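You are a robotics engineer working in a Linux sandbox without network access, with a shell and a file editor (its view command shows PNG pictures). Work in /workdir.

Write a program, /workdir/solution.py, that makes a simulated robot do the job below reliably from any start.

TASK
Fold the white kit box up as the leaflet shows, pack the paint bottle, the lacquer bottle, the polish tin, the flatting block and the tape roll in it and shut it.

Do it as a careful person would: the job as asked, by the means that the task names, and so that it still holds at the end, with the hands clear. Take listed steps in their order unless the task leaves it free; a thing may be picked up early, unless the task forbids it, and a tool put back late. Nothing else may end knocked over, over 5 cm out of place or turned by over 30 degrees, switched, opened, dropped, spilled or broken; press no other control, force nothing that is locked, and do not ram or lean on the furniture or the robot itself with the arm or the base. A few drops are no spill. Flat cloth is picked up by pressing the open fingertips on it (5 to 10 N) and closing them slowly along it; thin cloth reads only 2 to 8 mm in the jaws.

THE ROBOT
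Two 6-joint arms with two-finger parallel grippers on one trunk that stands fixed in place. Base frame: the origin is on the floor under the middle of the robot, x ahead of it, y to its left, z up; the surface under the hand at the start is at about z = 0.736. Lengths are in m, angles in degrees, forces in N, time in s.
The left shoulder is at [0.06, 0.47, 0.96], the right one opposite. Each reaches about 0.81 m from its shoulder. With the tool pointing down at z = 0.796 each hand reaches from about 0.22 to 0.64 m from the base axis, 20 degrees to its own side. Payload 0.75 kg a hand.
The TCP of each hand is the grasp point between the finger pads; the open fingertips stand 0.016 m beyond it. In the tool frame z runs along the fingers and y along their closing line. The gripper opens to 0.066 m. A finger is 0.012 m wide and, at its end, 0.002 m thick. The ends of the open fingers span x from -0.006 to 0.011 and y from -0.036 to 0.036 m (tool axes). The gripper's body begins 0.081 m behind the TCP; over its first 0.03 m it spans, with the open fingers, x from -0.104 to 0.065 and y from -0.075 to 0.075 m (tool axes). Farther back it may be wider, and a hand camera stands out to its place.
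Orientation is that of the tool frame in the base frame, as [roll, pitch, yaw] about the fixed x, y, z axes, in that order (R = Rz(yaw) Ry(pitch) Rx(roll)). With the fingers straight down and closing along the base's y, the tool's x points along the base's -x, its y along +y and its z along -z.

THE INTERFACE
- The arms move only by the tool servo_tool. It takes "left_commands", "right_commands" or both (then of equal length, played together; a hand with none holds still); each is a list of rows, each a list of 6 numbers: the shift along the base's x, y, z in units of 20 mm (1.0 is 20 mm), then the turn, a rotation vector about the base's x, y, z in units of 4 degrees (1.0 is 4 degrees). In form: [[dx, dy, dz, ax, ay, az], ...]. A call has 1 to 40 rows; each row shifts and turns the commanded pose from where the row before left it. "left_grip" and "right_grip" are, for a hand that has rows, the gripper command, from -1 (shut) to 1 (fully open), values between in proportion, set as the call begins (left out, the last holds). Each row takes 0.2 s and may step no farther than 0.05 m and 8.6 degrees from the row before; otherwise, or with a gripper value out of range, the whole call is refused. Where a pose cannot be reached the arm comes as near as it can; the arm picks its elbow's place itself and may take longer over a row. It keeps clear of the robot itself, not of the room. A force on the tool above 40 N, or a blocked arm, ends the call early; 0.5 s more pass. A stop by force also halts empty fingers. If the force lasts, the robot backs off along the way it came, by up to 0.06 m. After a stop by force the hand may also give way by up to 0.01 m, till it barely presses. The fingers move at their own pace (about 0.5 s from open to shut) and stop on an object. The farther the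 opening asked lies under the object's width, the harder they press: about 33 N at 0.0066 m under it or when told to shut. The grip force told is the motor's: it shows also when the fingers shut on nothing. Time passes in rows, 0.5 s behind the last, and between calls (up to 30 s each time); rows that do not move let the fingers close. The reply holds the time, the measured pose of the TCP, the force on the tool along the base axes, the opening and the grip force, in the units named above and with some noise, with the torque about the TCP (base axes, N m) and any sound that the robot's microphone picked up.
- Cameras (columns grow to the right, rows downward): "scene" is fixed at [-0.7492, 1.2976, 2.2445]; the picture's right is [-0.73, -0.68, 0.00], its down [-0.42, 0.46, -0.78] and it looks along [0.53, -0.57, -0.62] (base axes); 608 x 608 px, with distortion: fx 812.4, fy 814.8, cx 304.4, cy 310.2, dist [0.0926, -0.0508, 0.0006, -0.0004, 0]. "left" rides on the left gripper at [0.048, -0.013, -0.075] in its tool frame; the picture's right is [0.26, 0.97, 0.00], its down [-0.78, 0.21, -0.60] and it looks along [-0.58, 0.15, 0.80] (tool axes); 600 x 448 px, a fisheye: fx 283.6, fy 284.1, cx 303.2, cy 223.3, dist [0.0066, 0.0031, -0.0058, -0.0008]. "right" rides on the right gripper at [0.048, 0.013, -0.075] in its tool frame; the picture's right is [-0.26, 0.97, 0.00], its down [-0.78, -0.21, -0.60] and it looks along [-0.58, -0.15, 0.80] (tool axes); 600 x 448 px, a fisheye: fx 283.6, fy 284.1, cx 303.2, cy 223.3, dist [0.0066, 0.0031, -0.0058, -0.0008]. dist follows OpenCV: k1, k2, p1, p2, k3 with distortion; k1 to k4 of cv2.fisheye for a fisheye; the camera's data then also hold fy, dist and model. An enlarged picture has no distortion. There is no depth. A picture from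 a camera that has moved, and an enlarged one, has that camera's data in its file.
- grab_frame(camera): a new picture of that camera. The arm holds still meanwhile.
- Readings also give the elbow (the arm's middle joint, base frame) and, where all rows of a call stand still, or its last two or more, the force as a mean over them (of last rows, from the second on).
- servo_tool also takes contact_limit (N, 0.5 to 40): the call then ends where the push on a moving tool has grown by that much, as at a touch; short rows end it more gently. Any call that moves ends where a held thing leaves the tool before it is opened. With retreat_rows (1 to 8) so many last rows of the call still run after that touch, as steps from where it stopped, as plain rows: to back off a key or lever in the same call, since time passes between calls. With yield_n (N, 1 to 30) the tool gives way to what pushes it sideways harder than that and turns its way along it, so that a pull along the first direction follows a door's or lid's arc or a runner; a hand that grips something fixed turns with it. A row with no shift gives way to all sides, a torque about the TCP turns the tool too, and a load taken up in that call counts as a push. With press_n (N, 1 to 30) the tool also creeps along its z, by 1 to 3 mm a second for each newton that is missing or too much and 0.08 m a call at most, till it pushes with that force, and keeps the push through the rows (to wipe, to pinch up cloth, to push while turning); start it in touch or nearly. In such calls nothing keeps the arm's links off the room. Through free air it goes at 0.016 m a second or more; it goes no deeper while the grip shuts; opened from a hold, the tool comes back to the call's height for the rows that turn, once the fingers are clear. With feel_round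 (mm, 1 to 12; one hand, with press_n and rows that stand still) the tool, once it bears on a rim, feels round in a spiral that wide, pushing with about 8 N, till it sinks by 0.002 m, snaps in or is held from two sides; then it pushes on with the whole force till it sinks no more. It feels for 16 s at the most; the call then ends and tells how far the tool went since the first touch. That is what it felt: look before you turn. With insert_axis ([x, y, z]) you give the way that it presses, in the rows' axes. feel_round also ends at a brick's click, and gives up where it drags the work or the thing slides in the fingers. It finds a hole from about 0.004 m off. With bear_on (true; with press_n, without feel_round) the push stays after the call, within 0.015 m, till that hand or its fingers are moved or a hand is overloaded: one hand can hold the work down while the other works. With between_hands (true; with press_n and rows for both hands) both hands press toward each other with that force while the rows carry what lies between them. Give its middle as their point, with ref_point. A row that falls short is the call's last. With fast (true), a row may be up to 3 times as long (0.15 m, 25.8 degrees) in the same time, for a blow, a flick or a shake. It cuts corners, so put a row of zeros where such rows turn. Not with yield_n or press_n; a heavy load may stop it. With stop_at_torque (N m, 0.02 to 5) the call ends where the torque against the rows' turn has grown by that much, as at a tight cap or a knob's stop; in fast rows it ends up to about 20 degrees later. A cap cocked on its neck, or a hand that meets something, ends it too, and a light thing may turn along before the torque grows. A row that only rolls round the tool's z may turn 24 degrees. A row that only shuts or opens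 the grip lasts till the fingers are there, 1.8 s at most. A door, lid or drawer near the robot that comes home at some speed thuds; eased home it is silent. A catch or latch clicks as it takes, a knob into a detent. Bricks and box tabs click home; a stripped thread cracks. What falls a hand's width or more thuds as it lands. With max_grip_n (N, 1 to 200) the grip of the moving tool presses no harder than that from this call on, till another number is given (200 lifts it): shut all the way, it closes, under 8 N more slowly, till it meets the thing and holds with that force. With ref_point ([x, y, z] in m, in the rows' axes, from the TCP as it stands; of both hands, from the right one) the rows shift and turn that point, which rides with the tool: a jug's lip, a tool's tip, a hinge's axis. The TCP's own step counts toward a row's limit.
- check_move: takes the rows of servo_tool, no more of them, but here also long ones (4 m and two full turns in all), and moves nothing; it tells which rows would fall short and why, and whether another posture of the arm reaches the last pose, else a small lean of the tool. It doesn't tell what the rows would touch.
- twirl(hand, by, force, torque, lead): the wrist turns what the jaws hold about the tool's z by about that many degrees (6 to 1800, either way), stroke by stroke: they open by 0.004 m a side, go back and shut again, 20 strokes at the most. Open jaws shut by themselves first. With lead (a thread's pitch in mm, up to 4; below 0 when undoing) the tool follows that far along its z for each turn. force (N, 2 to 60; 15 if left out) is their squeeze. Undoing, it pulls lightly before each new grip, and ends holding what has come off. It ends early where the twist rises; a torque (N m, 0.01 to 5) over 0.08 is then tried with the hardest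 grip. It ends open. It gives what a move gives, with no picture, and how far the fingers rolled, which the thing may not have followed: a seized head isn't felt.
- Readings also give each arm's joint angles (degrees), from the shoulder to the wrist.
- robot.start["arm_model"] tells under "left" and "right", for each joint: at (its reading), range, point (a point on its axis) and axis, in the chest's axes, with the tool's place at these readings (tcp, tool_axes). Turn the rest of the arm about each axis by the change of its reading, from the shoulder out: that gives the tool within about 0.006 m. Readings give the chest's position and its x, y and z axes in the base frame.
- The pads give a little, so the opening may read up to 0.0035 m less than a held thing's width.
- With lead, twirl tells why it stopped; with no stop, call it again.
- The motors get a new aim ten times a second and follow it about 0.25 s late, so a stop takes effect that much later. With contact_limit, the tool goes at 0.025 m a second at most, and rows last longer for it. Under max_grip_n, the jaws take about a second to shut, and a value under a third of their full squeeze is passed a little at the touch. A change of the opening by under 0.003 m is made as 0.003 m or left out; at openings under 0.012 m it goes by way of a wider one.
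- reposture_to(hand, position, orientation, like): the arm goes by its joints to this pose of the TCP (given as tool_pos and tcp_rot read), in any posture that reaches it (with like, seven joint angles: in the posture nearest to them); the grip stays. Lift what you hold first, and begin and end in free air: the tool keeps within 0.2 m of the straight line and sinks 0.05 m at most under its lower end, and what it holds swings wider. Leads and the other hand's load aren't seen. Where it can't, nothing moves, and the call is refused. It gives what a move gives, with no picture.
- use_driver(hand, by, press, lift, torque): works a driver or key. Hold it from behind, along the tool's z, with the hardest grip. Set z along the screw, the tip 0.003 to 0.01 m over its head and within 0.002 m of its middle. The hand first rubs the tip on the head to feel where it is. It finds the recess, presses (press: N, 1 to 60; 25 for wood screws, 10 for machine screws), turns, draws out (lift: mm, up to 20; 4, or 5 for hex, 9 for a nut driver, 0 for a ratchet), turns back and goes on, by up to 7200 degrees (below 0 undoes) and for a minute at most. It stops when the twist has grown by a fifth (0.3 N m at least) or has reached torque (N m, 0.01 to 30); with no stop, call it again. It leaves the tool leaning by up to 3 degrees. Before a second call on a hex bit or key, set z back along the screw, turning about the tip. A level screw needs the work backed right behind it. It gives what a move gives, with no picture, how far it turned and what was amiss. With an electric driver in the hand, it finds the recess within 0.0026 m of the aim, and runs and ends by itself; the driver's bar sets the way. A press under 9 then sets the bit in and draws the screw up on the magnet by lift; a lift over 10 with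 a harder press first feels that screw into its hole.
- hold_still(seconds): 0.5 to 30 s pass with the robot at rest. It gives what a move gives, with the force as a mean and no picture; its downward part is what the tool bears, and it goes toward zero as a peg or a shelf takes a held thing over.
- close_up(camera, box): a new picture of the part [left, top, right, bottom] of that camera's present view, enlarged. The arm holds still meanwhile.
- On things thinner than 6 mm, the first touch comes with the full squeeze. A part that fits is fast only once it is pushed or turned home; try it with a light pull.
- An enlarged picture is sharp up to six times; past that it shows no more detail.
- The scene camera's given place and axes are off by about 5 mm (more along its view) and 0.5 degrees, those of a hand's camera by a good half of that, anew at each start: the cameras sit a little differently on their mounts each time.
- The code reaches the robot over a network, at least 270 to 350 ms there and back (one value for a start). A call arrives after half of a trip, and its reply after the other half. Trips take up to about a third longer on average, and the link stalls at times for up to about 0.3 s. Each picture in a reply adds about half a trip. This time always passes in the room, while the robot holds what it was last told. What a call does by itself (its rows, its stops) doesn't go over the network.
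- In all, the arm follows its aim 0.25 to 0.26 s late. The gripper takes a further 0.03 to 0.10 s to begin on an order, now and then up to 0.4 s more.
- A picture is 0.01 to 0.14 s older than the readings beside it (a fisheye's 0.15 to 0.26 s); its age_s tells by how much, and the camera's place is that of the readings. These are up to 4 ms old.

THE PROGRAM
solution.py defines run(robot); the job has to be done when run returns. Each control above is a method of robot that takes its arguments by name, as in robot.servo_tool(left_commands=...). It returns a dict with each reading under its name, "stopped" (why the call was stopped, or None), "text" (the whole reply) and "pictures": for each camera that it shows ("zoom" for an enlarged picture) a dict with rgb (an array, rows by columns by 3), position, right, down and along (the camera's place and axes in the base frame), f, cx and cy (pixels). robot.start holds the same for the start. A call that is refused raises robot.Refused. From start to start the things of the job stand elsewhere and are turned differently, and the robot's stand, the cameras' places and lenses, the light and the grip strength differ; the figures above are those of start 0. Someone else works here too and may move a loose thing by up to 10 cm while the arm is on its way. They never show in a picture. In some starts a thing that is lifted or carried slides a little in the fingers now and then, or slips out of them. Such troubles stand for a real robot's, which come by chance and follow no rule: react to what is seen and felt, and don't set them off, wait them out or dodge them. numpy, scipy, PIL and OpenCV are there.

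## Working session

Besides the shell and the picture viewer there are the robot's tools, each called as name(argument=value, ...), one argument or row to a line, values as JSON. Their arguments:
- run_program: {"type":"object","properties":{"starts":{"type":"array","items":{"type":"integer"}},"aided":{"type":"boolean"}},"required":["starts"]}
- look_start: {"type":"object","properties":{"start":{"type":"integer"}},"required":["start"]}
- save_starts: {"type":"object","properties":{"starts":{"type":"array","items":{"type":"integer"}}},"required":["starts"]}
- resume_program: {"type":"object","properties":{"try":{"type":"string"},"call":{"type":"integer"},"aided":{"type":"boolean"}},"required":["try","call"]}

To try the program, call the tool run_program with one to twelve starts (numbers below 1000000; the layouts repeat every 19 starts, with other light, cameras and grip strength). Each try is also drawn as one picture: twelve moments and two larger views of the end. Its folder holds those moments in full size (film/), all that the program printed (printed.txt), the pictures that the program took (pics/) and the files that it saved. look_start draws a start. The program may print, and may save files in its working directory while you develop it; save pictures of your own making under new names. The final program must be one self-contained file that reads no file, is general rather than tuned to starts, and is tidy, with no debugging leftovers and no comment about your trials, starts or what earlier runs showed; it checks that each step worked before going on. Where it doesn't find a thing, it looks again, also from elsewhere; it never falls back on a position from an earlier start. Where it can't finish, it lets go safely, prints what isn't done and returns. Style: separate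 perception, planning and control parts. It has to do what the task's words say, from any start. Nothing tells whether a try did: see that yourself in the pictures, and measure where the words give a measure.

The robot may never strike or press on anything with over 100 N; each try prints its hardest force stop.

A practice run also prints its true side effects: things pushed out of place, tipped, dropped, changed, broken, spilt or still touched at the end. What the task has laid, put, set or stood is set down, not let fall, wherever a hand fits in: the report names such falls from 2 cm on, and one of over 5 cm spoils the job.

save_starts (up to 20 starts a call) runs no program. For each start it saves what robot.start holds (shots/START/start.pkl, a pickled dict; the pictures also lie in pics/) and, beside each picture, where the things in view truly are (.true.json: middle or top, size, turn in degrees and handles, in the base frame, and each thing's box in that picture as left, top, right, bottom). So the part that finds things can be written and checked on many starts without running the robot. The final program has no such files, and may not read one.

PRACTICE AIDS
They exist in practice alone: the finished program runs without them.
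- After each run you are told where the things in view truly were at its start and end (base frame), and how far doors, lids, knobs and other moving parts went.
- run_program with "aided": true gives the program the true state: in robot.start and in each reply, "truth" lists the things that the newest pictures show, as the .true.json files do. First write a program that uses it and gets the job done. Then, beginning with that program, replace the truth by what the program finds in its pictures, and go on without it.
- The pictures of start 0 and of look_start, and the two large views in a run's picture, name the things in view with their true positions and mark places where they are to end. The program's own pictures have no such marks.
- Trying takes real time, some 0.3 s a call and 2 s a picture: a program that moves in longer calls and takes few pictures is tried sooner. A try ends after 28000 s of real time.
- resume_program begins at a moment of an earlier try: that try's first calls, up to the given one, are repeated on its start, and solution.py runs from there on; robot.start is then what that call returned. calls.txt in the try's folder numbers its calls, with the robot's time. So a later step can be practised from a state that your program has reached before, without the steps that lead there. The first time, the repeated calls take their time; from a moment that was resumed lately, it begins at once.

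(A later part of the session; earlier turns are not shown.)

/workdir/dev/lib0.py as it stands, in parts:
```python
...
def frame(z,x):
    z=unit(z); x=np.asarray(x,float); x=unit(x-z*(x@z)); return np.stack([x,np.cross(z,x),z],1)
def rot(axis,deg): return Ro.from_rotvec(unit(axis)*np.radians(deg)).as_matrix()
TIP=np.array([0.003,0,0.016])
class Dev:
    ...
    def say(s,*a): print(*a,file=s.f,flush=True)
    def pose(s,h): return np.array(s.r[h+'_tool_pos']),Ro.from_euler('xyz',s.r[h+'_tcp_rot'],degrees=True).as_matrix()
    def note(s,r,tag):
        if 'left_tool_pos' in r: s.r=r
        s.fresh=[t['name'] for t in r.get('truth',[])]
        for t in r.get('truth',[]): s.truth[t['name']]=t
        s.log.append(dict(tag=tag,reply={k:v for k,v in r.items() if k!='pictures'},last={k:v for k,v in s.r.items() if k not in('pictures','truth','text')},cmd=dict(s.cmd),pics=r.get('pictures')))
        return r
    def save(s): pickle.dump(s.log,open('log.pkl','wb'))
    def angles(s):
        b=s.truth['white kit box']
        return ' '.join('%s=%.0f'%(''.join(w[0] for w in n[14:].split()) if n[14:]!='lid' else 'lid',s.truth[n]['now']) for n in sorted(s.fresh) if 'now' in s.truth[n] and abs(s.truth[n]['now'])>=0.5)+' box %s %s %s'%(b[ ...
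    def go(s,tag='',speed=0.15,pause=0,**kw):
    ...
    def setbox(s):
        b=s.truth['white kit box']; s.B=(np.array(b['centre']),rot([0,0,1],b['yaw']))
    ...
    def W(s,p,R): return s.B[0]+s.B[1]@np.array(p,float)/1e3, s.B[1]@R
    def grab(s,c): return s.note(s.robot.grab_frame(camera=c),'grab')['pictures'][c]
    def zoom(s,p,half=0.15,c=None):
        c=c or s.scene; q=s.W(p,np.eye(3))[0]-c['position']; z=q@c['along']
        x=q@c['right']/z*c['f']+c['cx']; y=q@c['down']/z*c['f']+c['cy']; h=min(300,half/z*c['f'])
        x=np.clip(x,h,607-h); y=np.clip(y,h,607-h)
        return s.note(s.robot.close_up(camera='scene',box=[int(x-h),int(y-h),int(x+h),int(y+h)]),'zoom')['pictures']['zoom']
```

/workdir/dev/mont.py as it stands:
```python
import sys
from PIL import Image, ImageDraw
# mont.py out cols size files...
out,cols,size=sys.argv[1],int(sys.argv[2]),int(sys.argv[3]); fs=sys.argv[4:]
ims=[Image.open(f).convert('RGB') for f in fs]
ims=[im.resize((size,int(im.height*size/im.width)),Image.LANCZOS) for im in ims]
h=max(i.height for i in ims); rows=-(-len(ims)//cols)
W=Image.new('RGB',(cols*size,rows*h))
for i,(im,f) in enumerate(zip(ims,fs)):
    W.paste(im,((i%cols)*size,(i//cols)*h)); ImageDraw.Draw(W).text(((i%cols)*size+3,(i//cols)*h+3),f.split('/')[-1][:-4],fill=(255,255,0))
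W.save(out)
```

```bash
cd /workdir
cat > dev/top.py <<'EOF'
import json,numpy as np,cv2
ims=[]
for s in range(19):
    c=json.load(open(f'shots/{s}/pics/000_scene.json')); im=cv2.imread(f'shots/{s}/pics/000_scene.png')
    b=json.load(open(f'shots/{s}/pics/000_scene.true.json'))['things'][0]
    Y,X=np.meshgrid(np.arange(.7,-.7,-.003),np.arange(.9,0.05,-.003))
    P=np.stack([X,Y,0*X+b['centre'][2]],-1)-c['position']
    x=P@c['right']/(P@c['along']); y=P@c['down']/(P@c['along']); r2=x*x+y*y; k=c['dist']; f=1+k[0]*r2+k[1]*r2*r2
    o=cv2.remap(im,(x*f*c['f']+c['cx']).astype('f4'),(y*f*c['fy']+c['cy']).astype('f4'),cv2.INTER_LINEAR)
    px=lambda x,y:(int((.7-y)/.003),int((.9-x)/.003))
    for sy in(.47,-.47): cv2.circle(o,px(.06,sy),int(.58/.003),(0,255,0),1)
    for gx in(.2,.3): cv2.line(o,px(gx,.7),px(gx,-.7),(0,255,255),1)
    cv2.putText(o,str(s),(5,25),0,1,(0,0,255),2); ims.append(o)
    print(s,c['position'],c['f'])
ims.append(ims[0]*0)
cv2.imwrite('/tmp/m.png',np.vstack([np.hstack(ims[i:i+4]) for i in range(0,20,4)]))
EOF
python3 dev/top.py
```

```text
0 [-0.7492, 1.2976, 2.2445] 812.4
1 [-0.1523, -0.5335, 1.9785] 664.1
2 [-0.3358, -0.7401, 2.3382] 812.4
3 [0.2946, 0.9066, 1.4753] 564.6
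4 [0.0572, 0.8305, 1.4037] 748.1
5 [-0.6418, 1.2606, 2.2805] 812.4
6 [0.0152, -1.0906, 1.5621] 812.4
7 [0.3757, 0.7749, 1.4325] 547.7
8 [0.4206, -0.6721, 1.683] 562.9
9 [-0.5178, 0.7666, 2.0853] 812.4
10 [-0.2304, -0.288, 1.5481] 496.8
11 [-0.4404, 0.9128, 1.9078] 812.4
12 [-0.5556, 1.0868, 1.8976] 812.4
13 [-0.5434, 1.6758, 2.0727] 812.4
14 [0.21, 0.6717, 1.5264] 669.5
15 [0.5444, 0.8574, 1.389] 639.0
16 [-0.034, -0.3589, 1.6992] 593.5
17 [0.1993, 0.6365, 1.507] 565.4
18 [-0.4937, -1.0378, 1.8916] 812.4
```

View /tmp/m.png

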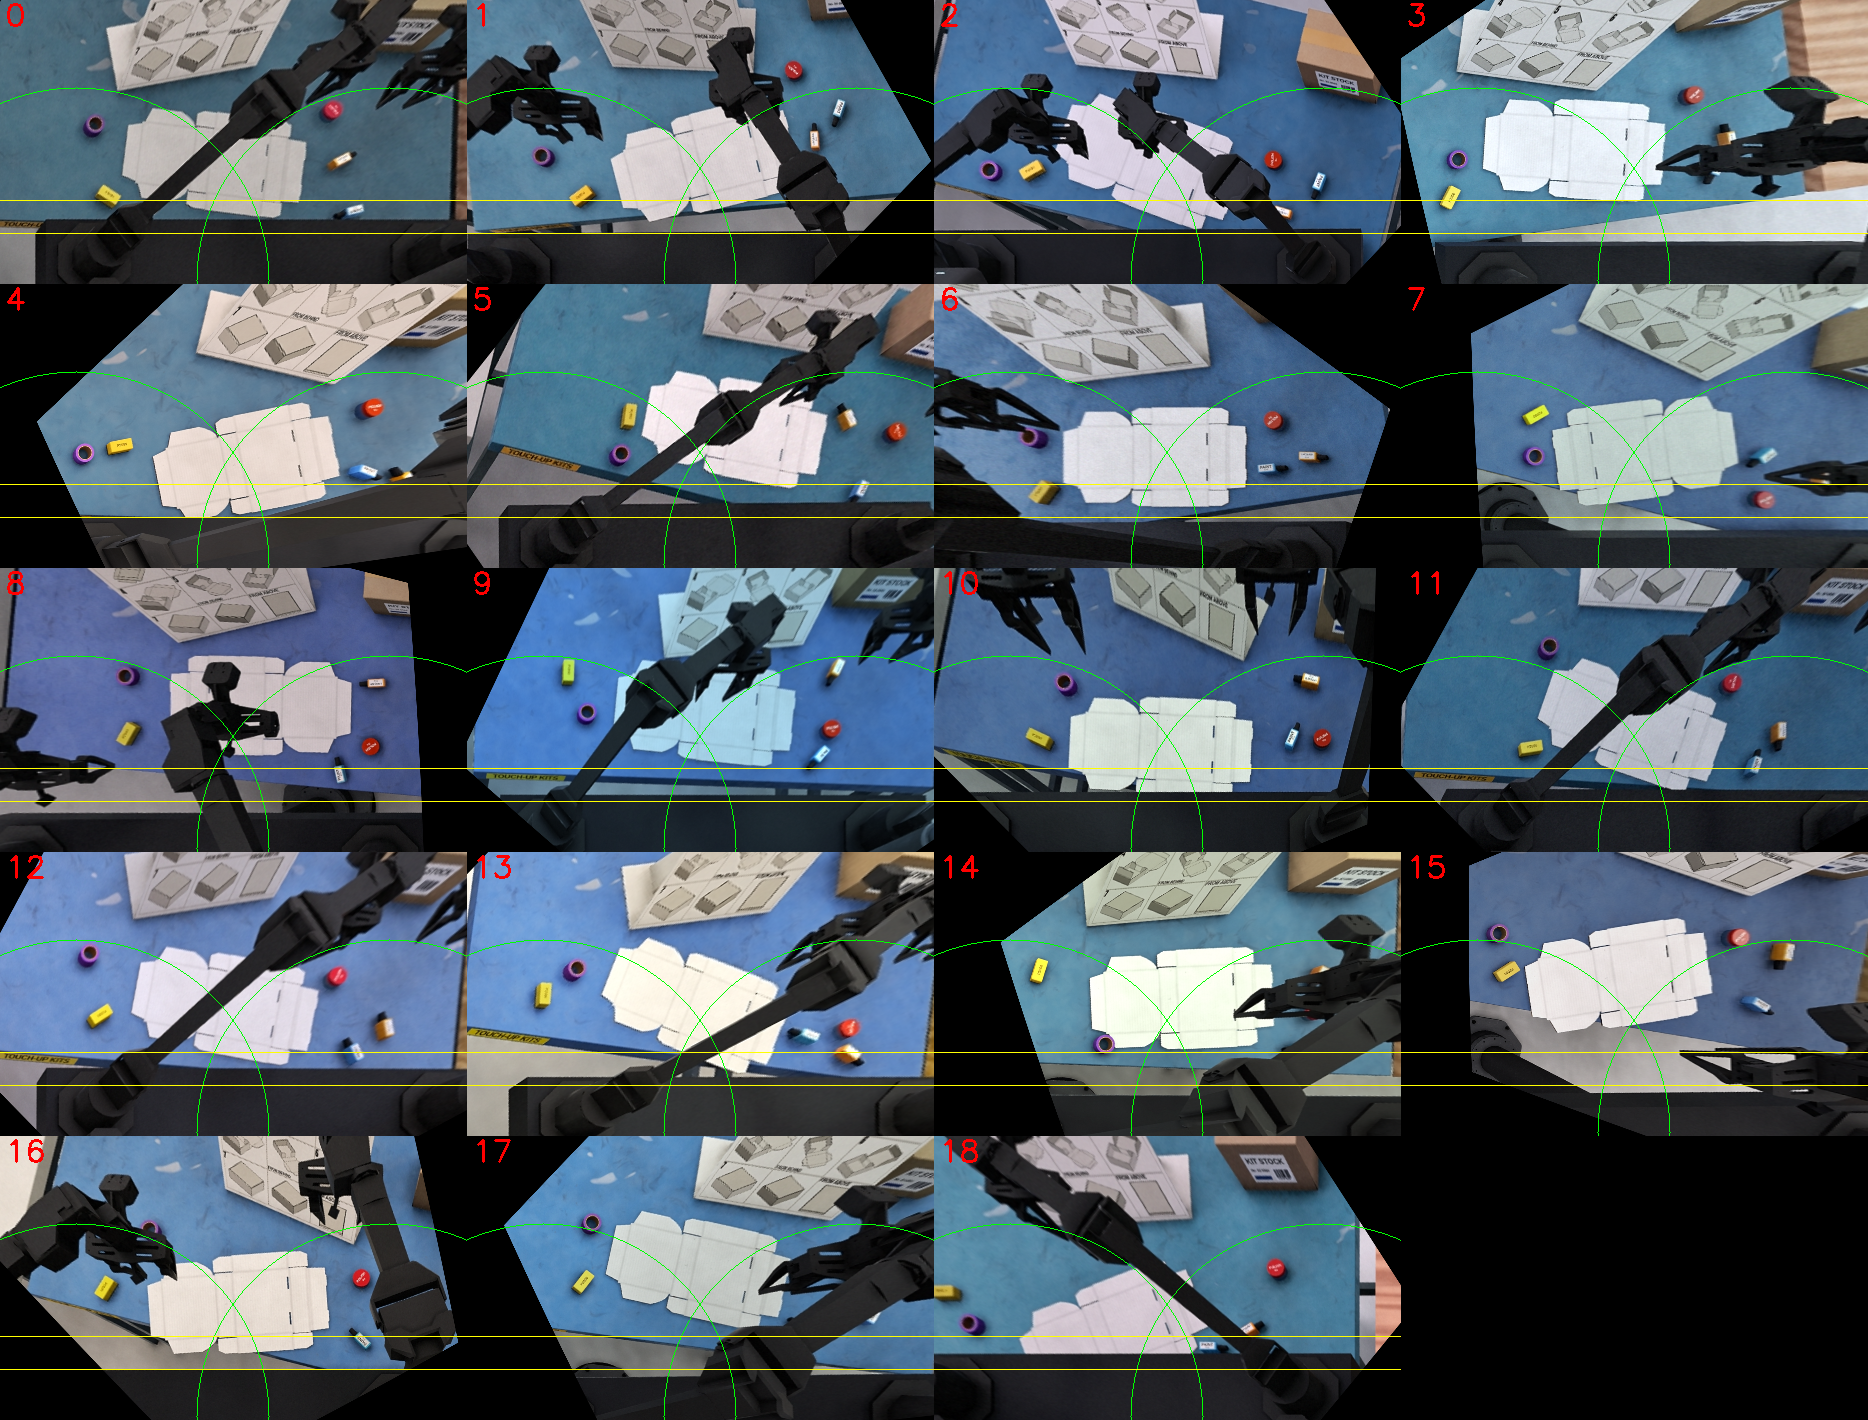

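```bash
cd /workdir
cat >> dev/lib0.py <<'EOF'
    def at(s,h,pR,tag='',n=3,tol=1.5,axes=(1,1,1),**kw):
        p,R=pR; off=s.__dict__.setdefault('off',{'left':np.zeros(3),'right':np.zeros(3)})
        for i in range(n+1):
            s.go(tag,**{h:(p+off[h],R)},**kw)
            pm,Rm=s.pose(h); e=(p-pm-Rm@TIP)*axes
            if i==n or np.linalg.norm(e)<tol/1e3: break
            off[h]=off[h]+e
EOF
cat > solution.py <<'EOF'
import sys; sys.path.insert(0,'/workdir/dev')
from lib0 import *
def run(robot):
    d=Dev(robot); d.scene=robot.start['pictures']['scene']; d.setbox(); W=d.W
    try:
        d.zoom([100,-20,0],.12)
        RL=frame([0.2,-0.6,-0.7],[-0.4,1,0])
        RR=frame([0,0.4,-1],[0,-1,0]); RR=RR@rot([0,0,1],20)
        if RR[0,1]*RR[2,1]>0: RR=RR@rot([0,0,1],-40)
        f=RR[:,1]*np.sign(RR[0,1])*33
        def P(u,z,v=-50): return W(np.array([u,v,z])-f,RR)
        d.go('up',left=W([0,70,60],RL),right=P(160,100),left_grip=-1,right_grip=1)
        d.at('left',W([0,70,-15],RL),n=0,speed=.05)
        d.at('right',P(162,25)); d.at('right',P(162,-8),n=0)
        d.grab('right'); d.zoom([100,-20,0],.12)
        for u in (152,147,142,137,132): d.at('right',P(u,-4),'in',n=0,speed=.05)
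        for z in (5,10,15,20,25,30,35,40): d.at('right',P(132,z),'lift',n=0,speed=.05)
        d.grab('right'); d.zoom([100,-20,0],.12)
        for u in (120,140,110,140,100,140,90,140,80,140): d.at('right',P(u,35),'fold',n=0,speed=.05)
        d.zoom([100,-20,0],.12)
        for i in range(3): d.note(robot.hold_still(seconds=5),'hold'); d.say(d.angles())
    finally: d.save()
EOF
```

```text
(no output)
```

run_program(
  starts=[4],
  aided=true,
)

```text
start 4: the program ran to its end; ended at 66 s after 39 calls; force stops 0; side effects: kit box is still touched; picture: runs/006_start4/film.png
truly, at the start (base frame, m): white kit box middle [0.369, -0.116, 0.741], turned 11.0 degrees; paint bottle middle [0.317, -0.388, 0.75], turned -111.0 degrees; white kit box inside top [0.368, -0.114, 0.742], turned 11.0 degrees; lacquer bottle middle [0.304, -0.492, 0.75], turned 40.0 degrees; polish tin middle [0.509, -0.397, 0.749], turned -84.0 degrees; flatting block middle [0.405, 0.342, 0.749], turned -79.0 degrees; tape roll middle [0.384, 0.449, 0.748], turned -152.0 degrees; white kit box inner wall middle [0.4, -0.282, 0.741], turned to -0.0 degrees (shut 90.0, open 0.0); white kit box wall top middle [0.395, -0.254, 0.741], turned to -0.0 degrees (shut 90.0, open 0.0); white kit box front wall middle [0.39, -0.226, 0.741], turned to -0.0 degrees (shut 90.0, open 0.0); white kit box right front ear middle [0.51, -0.203, 0.741], turned to -0.0 degrees (shut 90.0, open 0.0); white kit box back wall middle [0.348, -0.005, 0.741], turned to -0.0 degrees (shut 90.0, open 0.0); white kit box left back ear middle [0.228, -0.029, 0.741], turned to 0.0 degrees (shut 90.0, open 0.0); white kit box lid middle [0.328, 0.1, 0.741], turned to 0.0 degrees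 (shut 90.0, open 0.0); white kit box left lid wing middle [0.217, 0.082, 0.741], turned to 0.0 degrees (shut 90.0, open 0.0); white kit box left front ear middle [0.27, -0.249, 0.741], turned to -0.0 degrees (shut 90.0, open 0.0)
truly, at the end (base frame, m): white kit box middle [0.354, -0.122, 0.741], turned 4.0 degrees; paint bottle middle [0.317, -0.388, 0.75], turned -111.0 degrees; white kit box inside top [0.354, -0.12, 0.742], turned 4.0 degrees; lacquer bottle middle [0.304, -0.492, 0.75], turned 40.0 degrees; polish tin middle [0.509, -0.397, 0.749], turned -84.0 degrees; flatting block middle [0.405, 0.342, 0.749], turned -79.0 degrees; tape roll middle [0.384, 0.449, 0.748], turned -152.0 degrees; white kit box back wall middle [0.347, -0.01, 0.741], turned to 0.1 degrees (shut 90.0, open 0.0); white kit box right side middle [0.476, -0.114, 0.741], turned to 0.4 degrees (shut 90.0, open 0.0); white kit box right front ear middle [0.483, -0.227, 0.741], turned to -0.2 degrees (shut 90.0, open 0.0); white kit box right back ear middle [0.469, -0.003, 0.741], turned to 0.7 degrees (shut 90.0, open 0.0); white kit box lid middle [0.341, 0.097, 0.741], turned to -0.0 degrees (shut 90.0, open 0.0); white kit box left back ear middle [0.226, -0.018, 0.741], turned to 0.7 degrees (shut 90.0, open 0.0); white kit box left side middle [0.233, -0.13, 0.741], turned to -0.0 degrees (shut 90.0, open 0.0); white kit box front wall middle [0.362, -0.234, 0.741], turned to -0.1 degrees (shut 90.0, open 0.0); white kit box right lid wing middle [0.452, 0.107, 0.741], turned to 0.0 degrees (shut 90.0, open 0.0)
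truly, parts that move: white kit box inner wall turns from 90 (shut) to 0 (open) degrees: -0 at the start, -0.1 to -0 on the way, -0.1 at the end; white kit box wall top turns from 90 (shut) to 0 (open) degrees: -0 at the start, -0.1 to -0 on the way, -0.1 at the end; white kit box front wall turns from 90 (shut) to 0 (open) degrees: -0 at the start, -0.2 to -0 on the way, -0.1 at the end; white kit box right front ear turns from 90 (shut) to 0 (open) degrees: -0 at the start, -0.2 to -0 on the way, -0.2 at the end; white kit box back wall turns from 90 (shut) to 0 (open) degrees: -0 at the start, -0 to 5.7 on the way, 0.1 at the end; white kit box left back ear turns from 90 (shut) to 0 (open) degrees: 0 at the start, 0 to 5.4 on the way, 0.7 at the end; white kit box lid turns from 90 (shut) to 0 (open) degrees: 0 at the start, 0 to 0 on the way, -0 at the end; white kit box left lid wing turns from 90 (shut) to 0 (open) degrees: 0 at the start, 0 to 0 on the way, 0 at the end
```

```bash
cd /workdir; cat > dev/show.sh <<'EOF'
#!/bin/bash
# show.sh [cols size] : log and pictures of the newest run
R=$(ls -d /workdir/runs/* | tail -1); cut -c1-220 $R/log.txt
python3 /workdir/dev/mont.py /tmp/m.png ${1:-3} ${2:-500} $(ls $R/pics/*.png | grep -v /000_)
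EOF
chmod +x dev/show.sh; dev/show.sh
```

```text
2 up  l tip[-2.8 70.8 65.9] err[-2.4  0.9  5.8] F[1.8, -3.1, 3.5] w0.0 r tip[126.9 -41.6 104.2] err[-1.9 -2.2 -0.1] F[-15.0, -7.8, 0.6] w66.0 |  box [0.369, -0.116, 0.741] 11.0 0 
3   l tip[-1.1 72.3  0.5] err[-0.8  2.1 15.6] F[-5.4, 9.9, 16.0] w0.0 |  box [0.371, -0.119, 0.741] 11.0 0 
4   r tip[130.9 -40.7  33.7] err[ 0.1 -1.4  4.5] F[1.8, 1.3, 5.0] w66.0 |  box [0.371, -0.119, 0.741] 11.0 0 
5   r tip[131.4 -40.9  27.9] err[ 0.5 -2.8  3.3] F[0.0, -0.9, 3.4] w66.0 |  box [0.371, -0.119, 0.741] 11.0 0 
6   r tip[131.2 -40.1  27.6] err[ 0.7 -3.3  1.7] F[2.3, 0.2, 3.7] w66.0 |  box [0.371, -0.119, 0.741] 11.0 0 
7   r tip[129.2 -40.   26.2] err[-1.1 -3.8 -1.2] F[6.5, 2.7, 1.6] w66.0 |  box [0.371, -0.119, 0.741] 11.0 0 
8   r tip[131.  -37.6   5.5] err[ 0.6 -1.5 11.1] F[-3.4, -5.3, 14.2] w65.0 |  box [0.371, -0.119, 0.741] 11.0 0 
11 in  r tip[128.1 -38.5   5.3] err[ 7.3 -2.5  6.8] F[20.4, 10.8, 4.3] w66.0 |  box [0.371, -0.119, 0.741] 11.0 0 
12 in  r tip[123.1 -39.7   5.6] err[ 7.3 -3.6  7.1] F[20.5, 9.6, 3.8] w66.0 |  box [0.371, -0.119, 0.741] 11.0 0 
13 in  r tip[119.1 -40.8   5.5] err[ 8.2 -4.8  7. ] F[21.8, 8.2, 4.1] w66.0 |  box [0.371, -0.12, 0.741] 11.0 0 
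14 in  r tip[115.8 -43.    5. ] err[10.  -6.9  6.6] F[22.1, 8.3, 3.4] w66.0 |  box [0.368, -0.12, 0.741] 10.0 0 
15 in  r tip[112.3 -44.7   5. ] err[11.4 -8.6  6.6] F[23.3, 8.6, 2.8] w66.0 |  box [0.366, -0.121, 0.741] 9.0 0 
16 lift  r tip[108.3 -46.9   5.4] err[  7.6 -10.6  -2. ] F[21.4, 5.8, -2.3] w66.0 |  box [0.363, -0.121, 0.741] 8.0 0 
17 lift  r tip[105.9 -48.    5.7] err[  5.4 -11.7  -6.7] F[20.3, 4.9, -4.2] w66.0 |  box [0.361, -0.121, 0.741] 7.0 0 
18 lift  r tip[103.8 -49.4   6. ] err[  3.5 -13.  -11.4] F[19.1, 3.5, -6.7] w66.0 |  box [0.36, -0.121, 0.741] 7.0 0 
19 lift  r tip[102.3 -50.5   7.9] err[  2.1 -14.  -14.5] F[20.0, 4.6, -7.2] w66.0 | rs=2 box [0.359, -0.122, 0.741] 6.0 0 
20 lift  r tip[102.1 -50.4  11.8] err[  1.9 -14.  -15.6] F[19.8, 4.5, -7.7] w66.0 | bw=1 lbe=1 rbe=1 rs=3 box [0.358, -0.122, 0.743] 6.0 1 
21 lift  r tip[101.3 -50.6  16.5] err[  1.1 -14.2 -15.9] F[13.9, 1.4, -7.5] w66.0 | bw=3 lbe=3 rbe=2 rs=4 box [0.358, -0.122, 0.745] 6.0 3 
22 lift  r tip[101.3 -50.4  20.9] err[  1.1 -14.  -16.5] F[14.9, 2.6, -8.3] w66.0 | bw=4 lbe=4 rbe=4 rs=5 box [0.358, -0.122, 0.747] 6.0 4 
23 lift  r tip[100.9 -50.4  24.8] err[  0.7 -14.  -17.6] F[15.5, 2.9, -8.4] w66.0 | bw=6 lbe=5 rbe=5 rs=6 box [0.358, -0.122, 0.749] 6.0 6 
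26 fold  r tip[ 94.  -54.8  24.5] err[  5.7 -18.3 -12.9] F[24.0, 4.0, -5.8] w66.0 | bw=5 lbe=5 rbe=5 rs=6 box [0.353, -0.123, 0.749] 4.0 5 
27 fold  r tip[103.5 -38.   40.1] err[-4.8 -1.8  2.7] F[-14.0, -7.2, 1.3] w66.0 | lbe=1 rbe=1 box [0.353, -0.123, 0.741] 4.0 0 
28 fold  r tip[ 71.9 -41.2  21.8] err[ -5.9  -4.8 -15.7] F[13.9, 7.5, -6.2] w66.0 | lbe=1 rbe=1 box [0.353, -0.123, 0.741] 4.0 0 
29 fold  r tip[102.2 -36.7  38.8] err[-6.1 -0.5  1.4] F[-14.5, -8.3, 2.5] w66.0 | lbe=1 rbe=1 box [0.353, -0.123, 0.741] 4.0 0 
30 fold  r tip[ 62.7 -42.1  22.6] err[ -5.1  -5.7 -14.9] F[13.8, 6.6, -6.2] w66.0 | lbe=1 rbe=1 box [0.353, -0.123, 0.741] 4.0 0 
31 fold  r tip[103.7 -36.   40.6] err[-4.6  0.2  3.2] F[-14.0, -8.3, 1.5] w66.0 | lbe=1 rbe=1 box [0.354, -0.123, 0.741] 4.0 0 
32 fold  r tip[ 51.  -41.2  22.6] err[ -6.8  -4.8 -14.8] F[11.6, 6.7, -5.6] w66.0 | lbe=1 rbe=1 box [0.354, -0.123, 0.741] 4.0 0 
33 fold  r tip[102.7 -37.2  40.8] err[-5.5 -1.   3.4] F[-13.7, -8.0, 2.3] w66.0 | lbe=1 rbe=1 box [0.354, -0.122, 0.741] 4.0 0 
34 fold  r tip[ 41.4 -40.6  24.6] err[ -6.4  -4.2 -12.8] F[12.2, 6.7, -5.6] w66.0 | lbe=1 rbe=1 box [0.354, -0.122, 0.741] 4.0 0 
35 fold  r tip[102.  -36.6  38.4] err[-6.3 -0.4  1. ] F[-13.3, -7.7, 2.5] w66.0 | lbe=1 rbe=1 box [0.354, -0.122, 0.741] 4.0 0 
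lbe=1 rbe=1 box [0.354, -0.122, 0.741] 4.0 0
lbe=1 rbe=1 box [0.354, -0.122, 0.741] 4.0 0
lbe=1 rbe=1 box [0.354, -0.122, 0.741] 4.0 0
```

View /tmp/m.png

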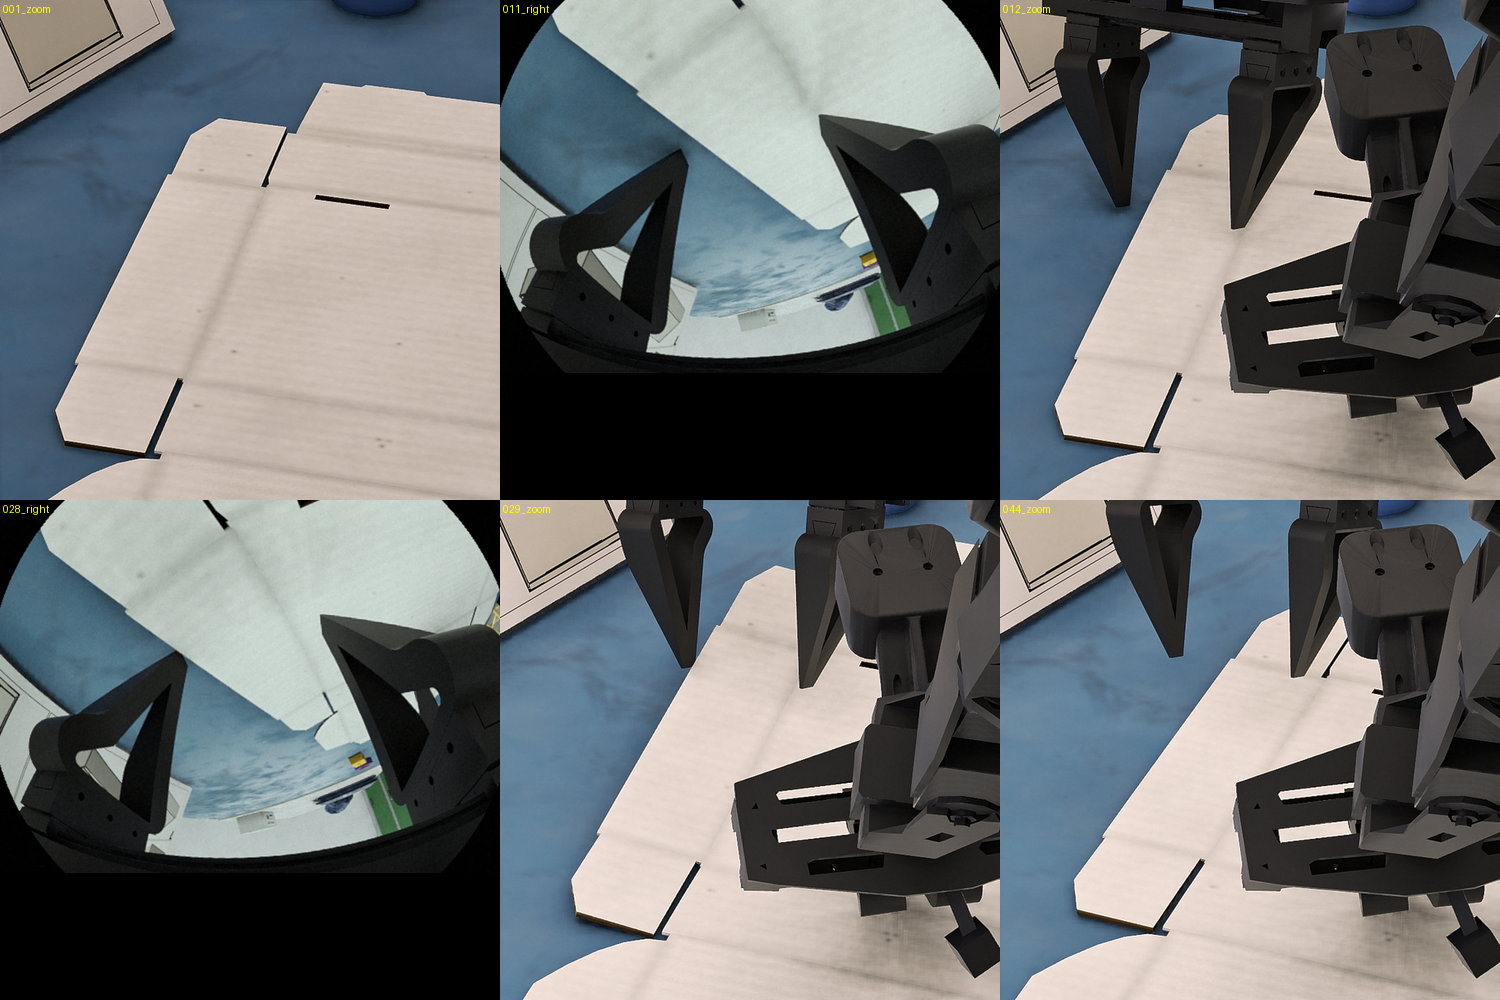

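```bash
cd /workdir; cat > solution.py <<'EOF'
import sys; sys.path.insert(0,'/workdir/dev')
from lib0 import *
def run(robot):
    d=Dev(robot); d.scene=robot.start['pictures']['scene']; d.setbox(); W=d.W
    try:
        RL=frame([0.35,-0.7,-0.65],[0,0,-1])
        RR=frame([0,0.9,-1],[0,-1,0]); RR=RR@rot([0,0,1],20)
        if RR[0,1]*RR[2,1]>0: RR=RR@rot([0,0,1],-40)
        f=RR[:,1]*np.sign(RR[0,1])*13
        def P(u,z,v=-35): return W(np.array([u,v,z])-f,RR)
        d.go('up',left=W([35,0,60],RL),right=P(160,100),left_grip=0.5,right_grip=-.2)
        d.at('left',W([35,0,-20],RL),n=0,speed=.05)
        d.at('right',P(162,25)); d.at('right',P(162,-8),n=0)
        d.grab('right')
        for u in (147,137,132): d.at('right',P(u,0),'in',n=0,speed=.05)
        for u,z in ((132,15),(132,20),(131,25),(130,30),(128,35),(125,40),(122,43)): d.at('right',P(u,z),'lift',n=0,speed=.05)
        d.zoom([100,-20,0],.12); d.grab('right')
        for u in (115,135,105,130,95,125,85,120,75,115,65,110): d.at('right',P(u,40),'fold',n=0,speed=.05)
        d.zoom([100,-20,0],.12); d.grab('left'); d.grab('right')
        for i in range(3): d.note(robot.hold_still(seconds=5),'hold'); d.say(d.angles())
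    finally: d.save()
EOF
```

```text
(no output)
```

run_program(
  starts=[4],
  aided=true,
)

```text
start 4: the program ran to its end; ended at 66 s after 38 calls; force stops 0; side effects: kit box is still touched; picture: runs/007_start4/film.png
truly, at the start (base frame, m): white kit box middle [0.369, -0.116, 0.741], turned 11.0 degrees; paint bottle middle [0.317, -0.388, 0.75], turned -111.0 degrees; white kit box inside top [0.368, -0.114, 0.742], turned 11.0 degrees; lacquer bottle middle [0.304, -0.492, 0.75], turned 40.0 degrees; polish tin middle [0.509, -0.397, 0.749], turned -84.0 degrees; flatting block middle [0.405, 0.342, 0.749], turned -79.0 degrees; tape roll middle [0.384, 0.449, 0.748], turned -152.0 degrees; white kit box inner wall middle [0.4, -0.282, 0.741], turned to -0.0 degrees (shut 90.0, open 0.0); white kit box wall top middle [0.395, -0.254, 0.741], turned to -0.0 degrees (shut 90.0, open 0.0); white kit box front wall middle [0.39, -0.226, 0.741], turned to -0.0 degrees (shut 90.0, open 0.0); white kit box right front ear middle [0.51, -0.203, 0.741], turned to -0.0 degrees (shut 90.0, open 0.0); white kit box back wall middle [0.348, -0.005, 0.741], turned to -0.0 degrees (shut 90.0, open 0.0); white kit box left back ear middle [0.228, -0.029, 0.741], turned to 0.0 degrees (shut 90.0, open 0.0); white kit box lid middle [0.328, 0.1, 0.741], turned to 0.0 degrees (shut 90.0, open 0.0); white kit box left lid wing middle [0.217, 0.082, 0.741], turned to 0.0 degrees (shut 90.0, open 0.0); white kit box left front ear middle [0.27, -0.249, 0.741], turned to -0.0 degrees (shut 90.0, open 0.0)
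truly, at the end (base frame, m): white kit box middle [0.351, -0.111, 0.741], turned 5.0 degrees; paint bottle middle [0.317, -0.388, 0.75], turned -111.0 degrees; white kit box inside top [0.351, -0.109, 0.742], turned 5.0 degrees; lacquer bottle middle [0.304, -0.492, 0.75], turned 40.0 degrees; flatting block middle [0.405, 0.342, 0.749], turned -79.0 degrees; tape roll middle [0.384, 0.449, 0.748], turned -152.0 degrees; white kit box right side middle [0.472, -0.099, 0.741], turned to 1.1 degrees (shut 90.0, open 0.0); white kit box right front ear middle [0.483, -0.211, 0.741], turned to 0.0 degrees (shut 90.0, open 0.0); white kit box back wall middle [0.34, 0.001, 0.741], turned to 0.0 degrees (shut 90.0, open 0.0); white kit box right back ear middle [0.462, 0.012, 0.741], turned to 0.0 degrees (shut 90.0, open 0.0); white kit box front wall middle [0.361, -0.222, 0.741], turned to 0.0 degrees (shut 90.0, open 0.0); white kit box wall top middle [0.364, -0.251, 0.741], turned to -0.0 degrees (shut 90.0, open 0.0); white kit box left side middle [0.229, -0.122, 0.741], turned to 0.0 degrees (shut 90.0, open 0.0); white kit box inner wall middle [0.367, -0.279, 0.741], turned to -0.0 degrees (shut 90.0, open 0.0); white kit box left back ear middle [0.219, -0.011, 0.741], turned to 0.0 degrees (shut 90.0, open 0.0); white kit box lid middle [0.33, 0.108, 0.741], turned to -0.0 degrees (shut 90.0, open 0.0)
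truly, parts that move: white kit box inner wall turns from 90 (shut) to 0 (open) degrees: -0 at the start, -0 to -0 on the way, -0 at the end; white kit box wall top turns from 90 (shut) to 0 (open) degrees: -0 at the start, -0 to -0 on the way, -0 at the end; white kit box front wall turns from 90 (shut) to 0 (open) degrees: -0 at the start, -0 to -0 on the way, 0 at the end; white kit box right front ear turns from 90 (shut) to 0 (open) degrees: -0 at the start, -0 to -0 on the way, 0 at the end; white kit box back wall turns from 90 (shut) to 0 (open) degrees: -0 at the start, -0 to -0 on the way, 0 at the end; white kit box left back ear turns from 90 (shut) to 0 (open) degrees: 0 at the start, 0 to 0 on the way, 0 at the end; white kit box lid turns from 90 (shut) to 0 (open) degrees: 0 at the start, 0 to 0 on the way, -0 at the end; white kit box left lid wing turns from 90 (shut) to 0 (open) degrees: 0 at the start, 0 to 0 on the way, 0 at the end
```

```bash
cd /workdir; dev/show.sh
```

```text
1 up  l tip[31.2  7.1 60.4] err[-3.5  7.   0.6] F[-4.0, 9.1, 6.8] w50.0 r tip[145.6 -34.5 103.9] err[-2.1 -2.9  0.8] F[-15.2, -5.7, 2.3] w26.0 |  box [0.369, -0.116, 0.741] 11.0 0 
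2   l tip[34.9 -1.9  4.6] err[ 0.1 -1.5 24.4] F[-3.8, 6.2, 17.2] w50.0 |  box [0.369, -0.116, 0.741] 11.0 0 
3   r tip[145.2 -34.   28.5] err[-4.3 -2.4  0.4] F[-14.5, -6.0, 5.8] w26.0 |  box [0.369, -0.116, 0.741] 11.0 0 
4   r tip[152.6 -32.8  27.6] err[-1.6 -3.6  0. ] F[-16.1, -7.0, 3.7] w26.0 |  box [0.369, -0.116, 0.741] 11.0 0 
5   r tip[151.6 -31.8  26.1] err[ 0.2 -3.7 -1.8] F[6.0, 1.6, 1.5] w26.0 |  box [0.369, -0.116, 0.741] 11.0 0 
6   r tip[145.9 -31.9  20.7] err[-3.6 -3.8 -9. ] F[11.3, 3.8, -2.3] w26.0 |  box [0.369, -0.116, 0.741] 11.0 0 
7   r tip[147.2 -30.3   5.4] err[-2.4 -2.3  8.6] F[-18.8, -12.0, 16.2] w24.8 |  box [0.369, -0.116, 0.741] 11.0 0 
9 in  r tip[138.5 -31.7   5.4] err[ 3.6 -3.8  0.6] F[19.6, 7.8, -0.3] w26.6 |  box [0.369, -0.116, 0.741] 11.0 0 
10 in  r tip[129.7 -33.9   5.7] err[ 4.7 -6.   0.9] F[21.0, 7.2, -0.8] w26.8 |  box [0.363, -0.114, 0.741] 9.0 0 
11 in  r tip[125.2 -34.8   5.4] err[ 5.2 -6.9  0.6] F[21.3, 6.5, -0.4] w26.8 |  box [0.359, -0.113, 0.741] 8.0 0 
12 lift  r tip[118.5 -35.7   5.9] err[ -1.1  -7.7 -13.8] F[17.4, 5.2, -6.6] w26.6 |  box [0.353, -0.111, 0.741] 6.0 0 
13 lift  r tip[116.8 -35.8   8. ] err[ -2.7  -7.7 -16.7] F[15.9, 4.2, -9.6] w26.6 | rs=2 box [0.351, -0.111, 0.741] 6.0 0 
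14 lift  r tip[111.5 -31.7  11.7] err[ -6.7  -3.6 -18. ] F[13.6, 5.3, -8.3] w26.0 | rs=1 box [0.351, -0.111, 0.741] 5.0 0 
15 lift  r tip[111.  -31.4  16. ] err[ -6.3  -3.3 -18.7] F[13.2, 5.7, -9.2] w26.0 | rs=1 box [0.351, -0.111, 0.741] 5.0 0 
16 lift  r tip[109.4 -31.8  22.3] err[ -5.9  -3.7 -17.4] F[13.7, 6.2, -8.7] w26.0 | rs=1 box [0.351, -0.111, 0.741] 5.0 0 
17 lift  r tip[106.9 -31.5  27.2] err[ -5.4  -3.4 -17.5] F[13.7, 6.0, -8.4] w26.0 | rs=1 box [0.351, -0.111, 0.741] 5.0 0 
18 lift  r tip[103.6 -31.9  29.6] err[ -5.6  -3.8 -18.1] F[13.6, 5.7, -8.0] w26.0 | rs=1 box [0.351, -0.111, 0.741] 5.0 0 
21 fold  r tip[ 96.  -32.6  28.1] err[ -6.2  -4.5 -16.6] F[14.9, 5.2, -6.5] w26.0 | rs=1 box [0.351, -0.111, 0.741] 5.0 0 
22 fold  r tip[118.3 -29.2  46. ] err[-4.4 -1.2  1.2] F[-13.4, -5.7, 3.6] w26.0 | rs=1 box [0.351, -0.111, 0.741] 5.0 0 
23 fold  r tip[ 86.2 -32.6  29.6] err[ -6.   -4.5 -15.1] F[14.2, 5.1, -8.1] w26.0 | rs=1 box [0.351, -0.111, 0.741] 5.0 0 
24 fold  r tip[113.  -28.3  46. ] err[-4.6 -0.3  1.3] F[-13.9, -5.3, 3.9] w26.0 | rs=1 box [0.351, -0.111, 0.741] 5.0 0 
25 fold  r tip[ 76.2 -32.1  29.9] err[ -6.   -4.  -14.8] F[12.9, 4.5, -7.6] w26.0 | rs=1 box [0.351, -0.111, 0.741] 5.0 0 
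26 fold  r tip[108.3 -28.9  46.5] err[-4.4 -0.9  1.7] F[-13.5, -5.0, 3.7] w26.0 | rs=1 box [0.351, -0.111, 0.741] 5.0 0 
27 fold  r tip[ 66.2 -31.6  30.2] err[ -6.   -3.5 -14.5] F[13.2, 4.9, -7.5] w26.0 | rs=1 box [0.351, -0.111, 0.741] 5.0 0 
28 fold  r tip[103.  -29.3  46.2] err[-4.7 -1.3  1.4] F[-13.7, -5.9, 3.8] w26.0 | rs=1 box [0.351, -0.111, 0.741] 5.0 0 
29 fold  r tip[ 56.8 -30.8  31.9] err[ -5.4  -2.7 -12.8] F[12.5, 4.3, -7.9] w26.0 | rs=1 box [0.351, -0.111, 0.741] 5.0 0 
30 fold  r tip[ 97.1 -29.1  45.4] err[-5.5 -1.   0.6] F[-13.5, -5.4, 3.5] w26.0 | rs=1 box [0.351, -0.111, 0.741] 5.0 0 
31 fold  r tip[ 47.  -31.9  32.2] err[ -5.3  -3.8 -12.5] F[13.2, 5.1, -7.2] w26.0 | rs=1 box [0.351, -0.111, 0.741] 5.0 0 
32 fold  r tip[ 93.5 -28.7  46.9] err[-4.1 -0.7  2.1] F[-12.1, -5.4, 4.6] w26.0 | rs=1 box [0.351, -0.111, 0.741] 5.0 0 
rs=1 box [0.351, -0.111, 0.741] 5.0 0
rs=1 box [0.351, -0.111, 0.741] 5.0 0
rs=1 box [0.351, -0.111, 0.741] 5.0 0
```

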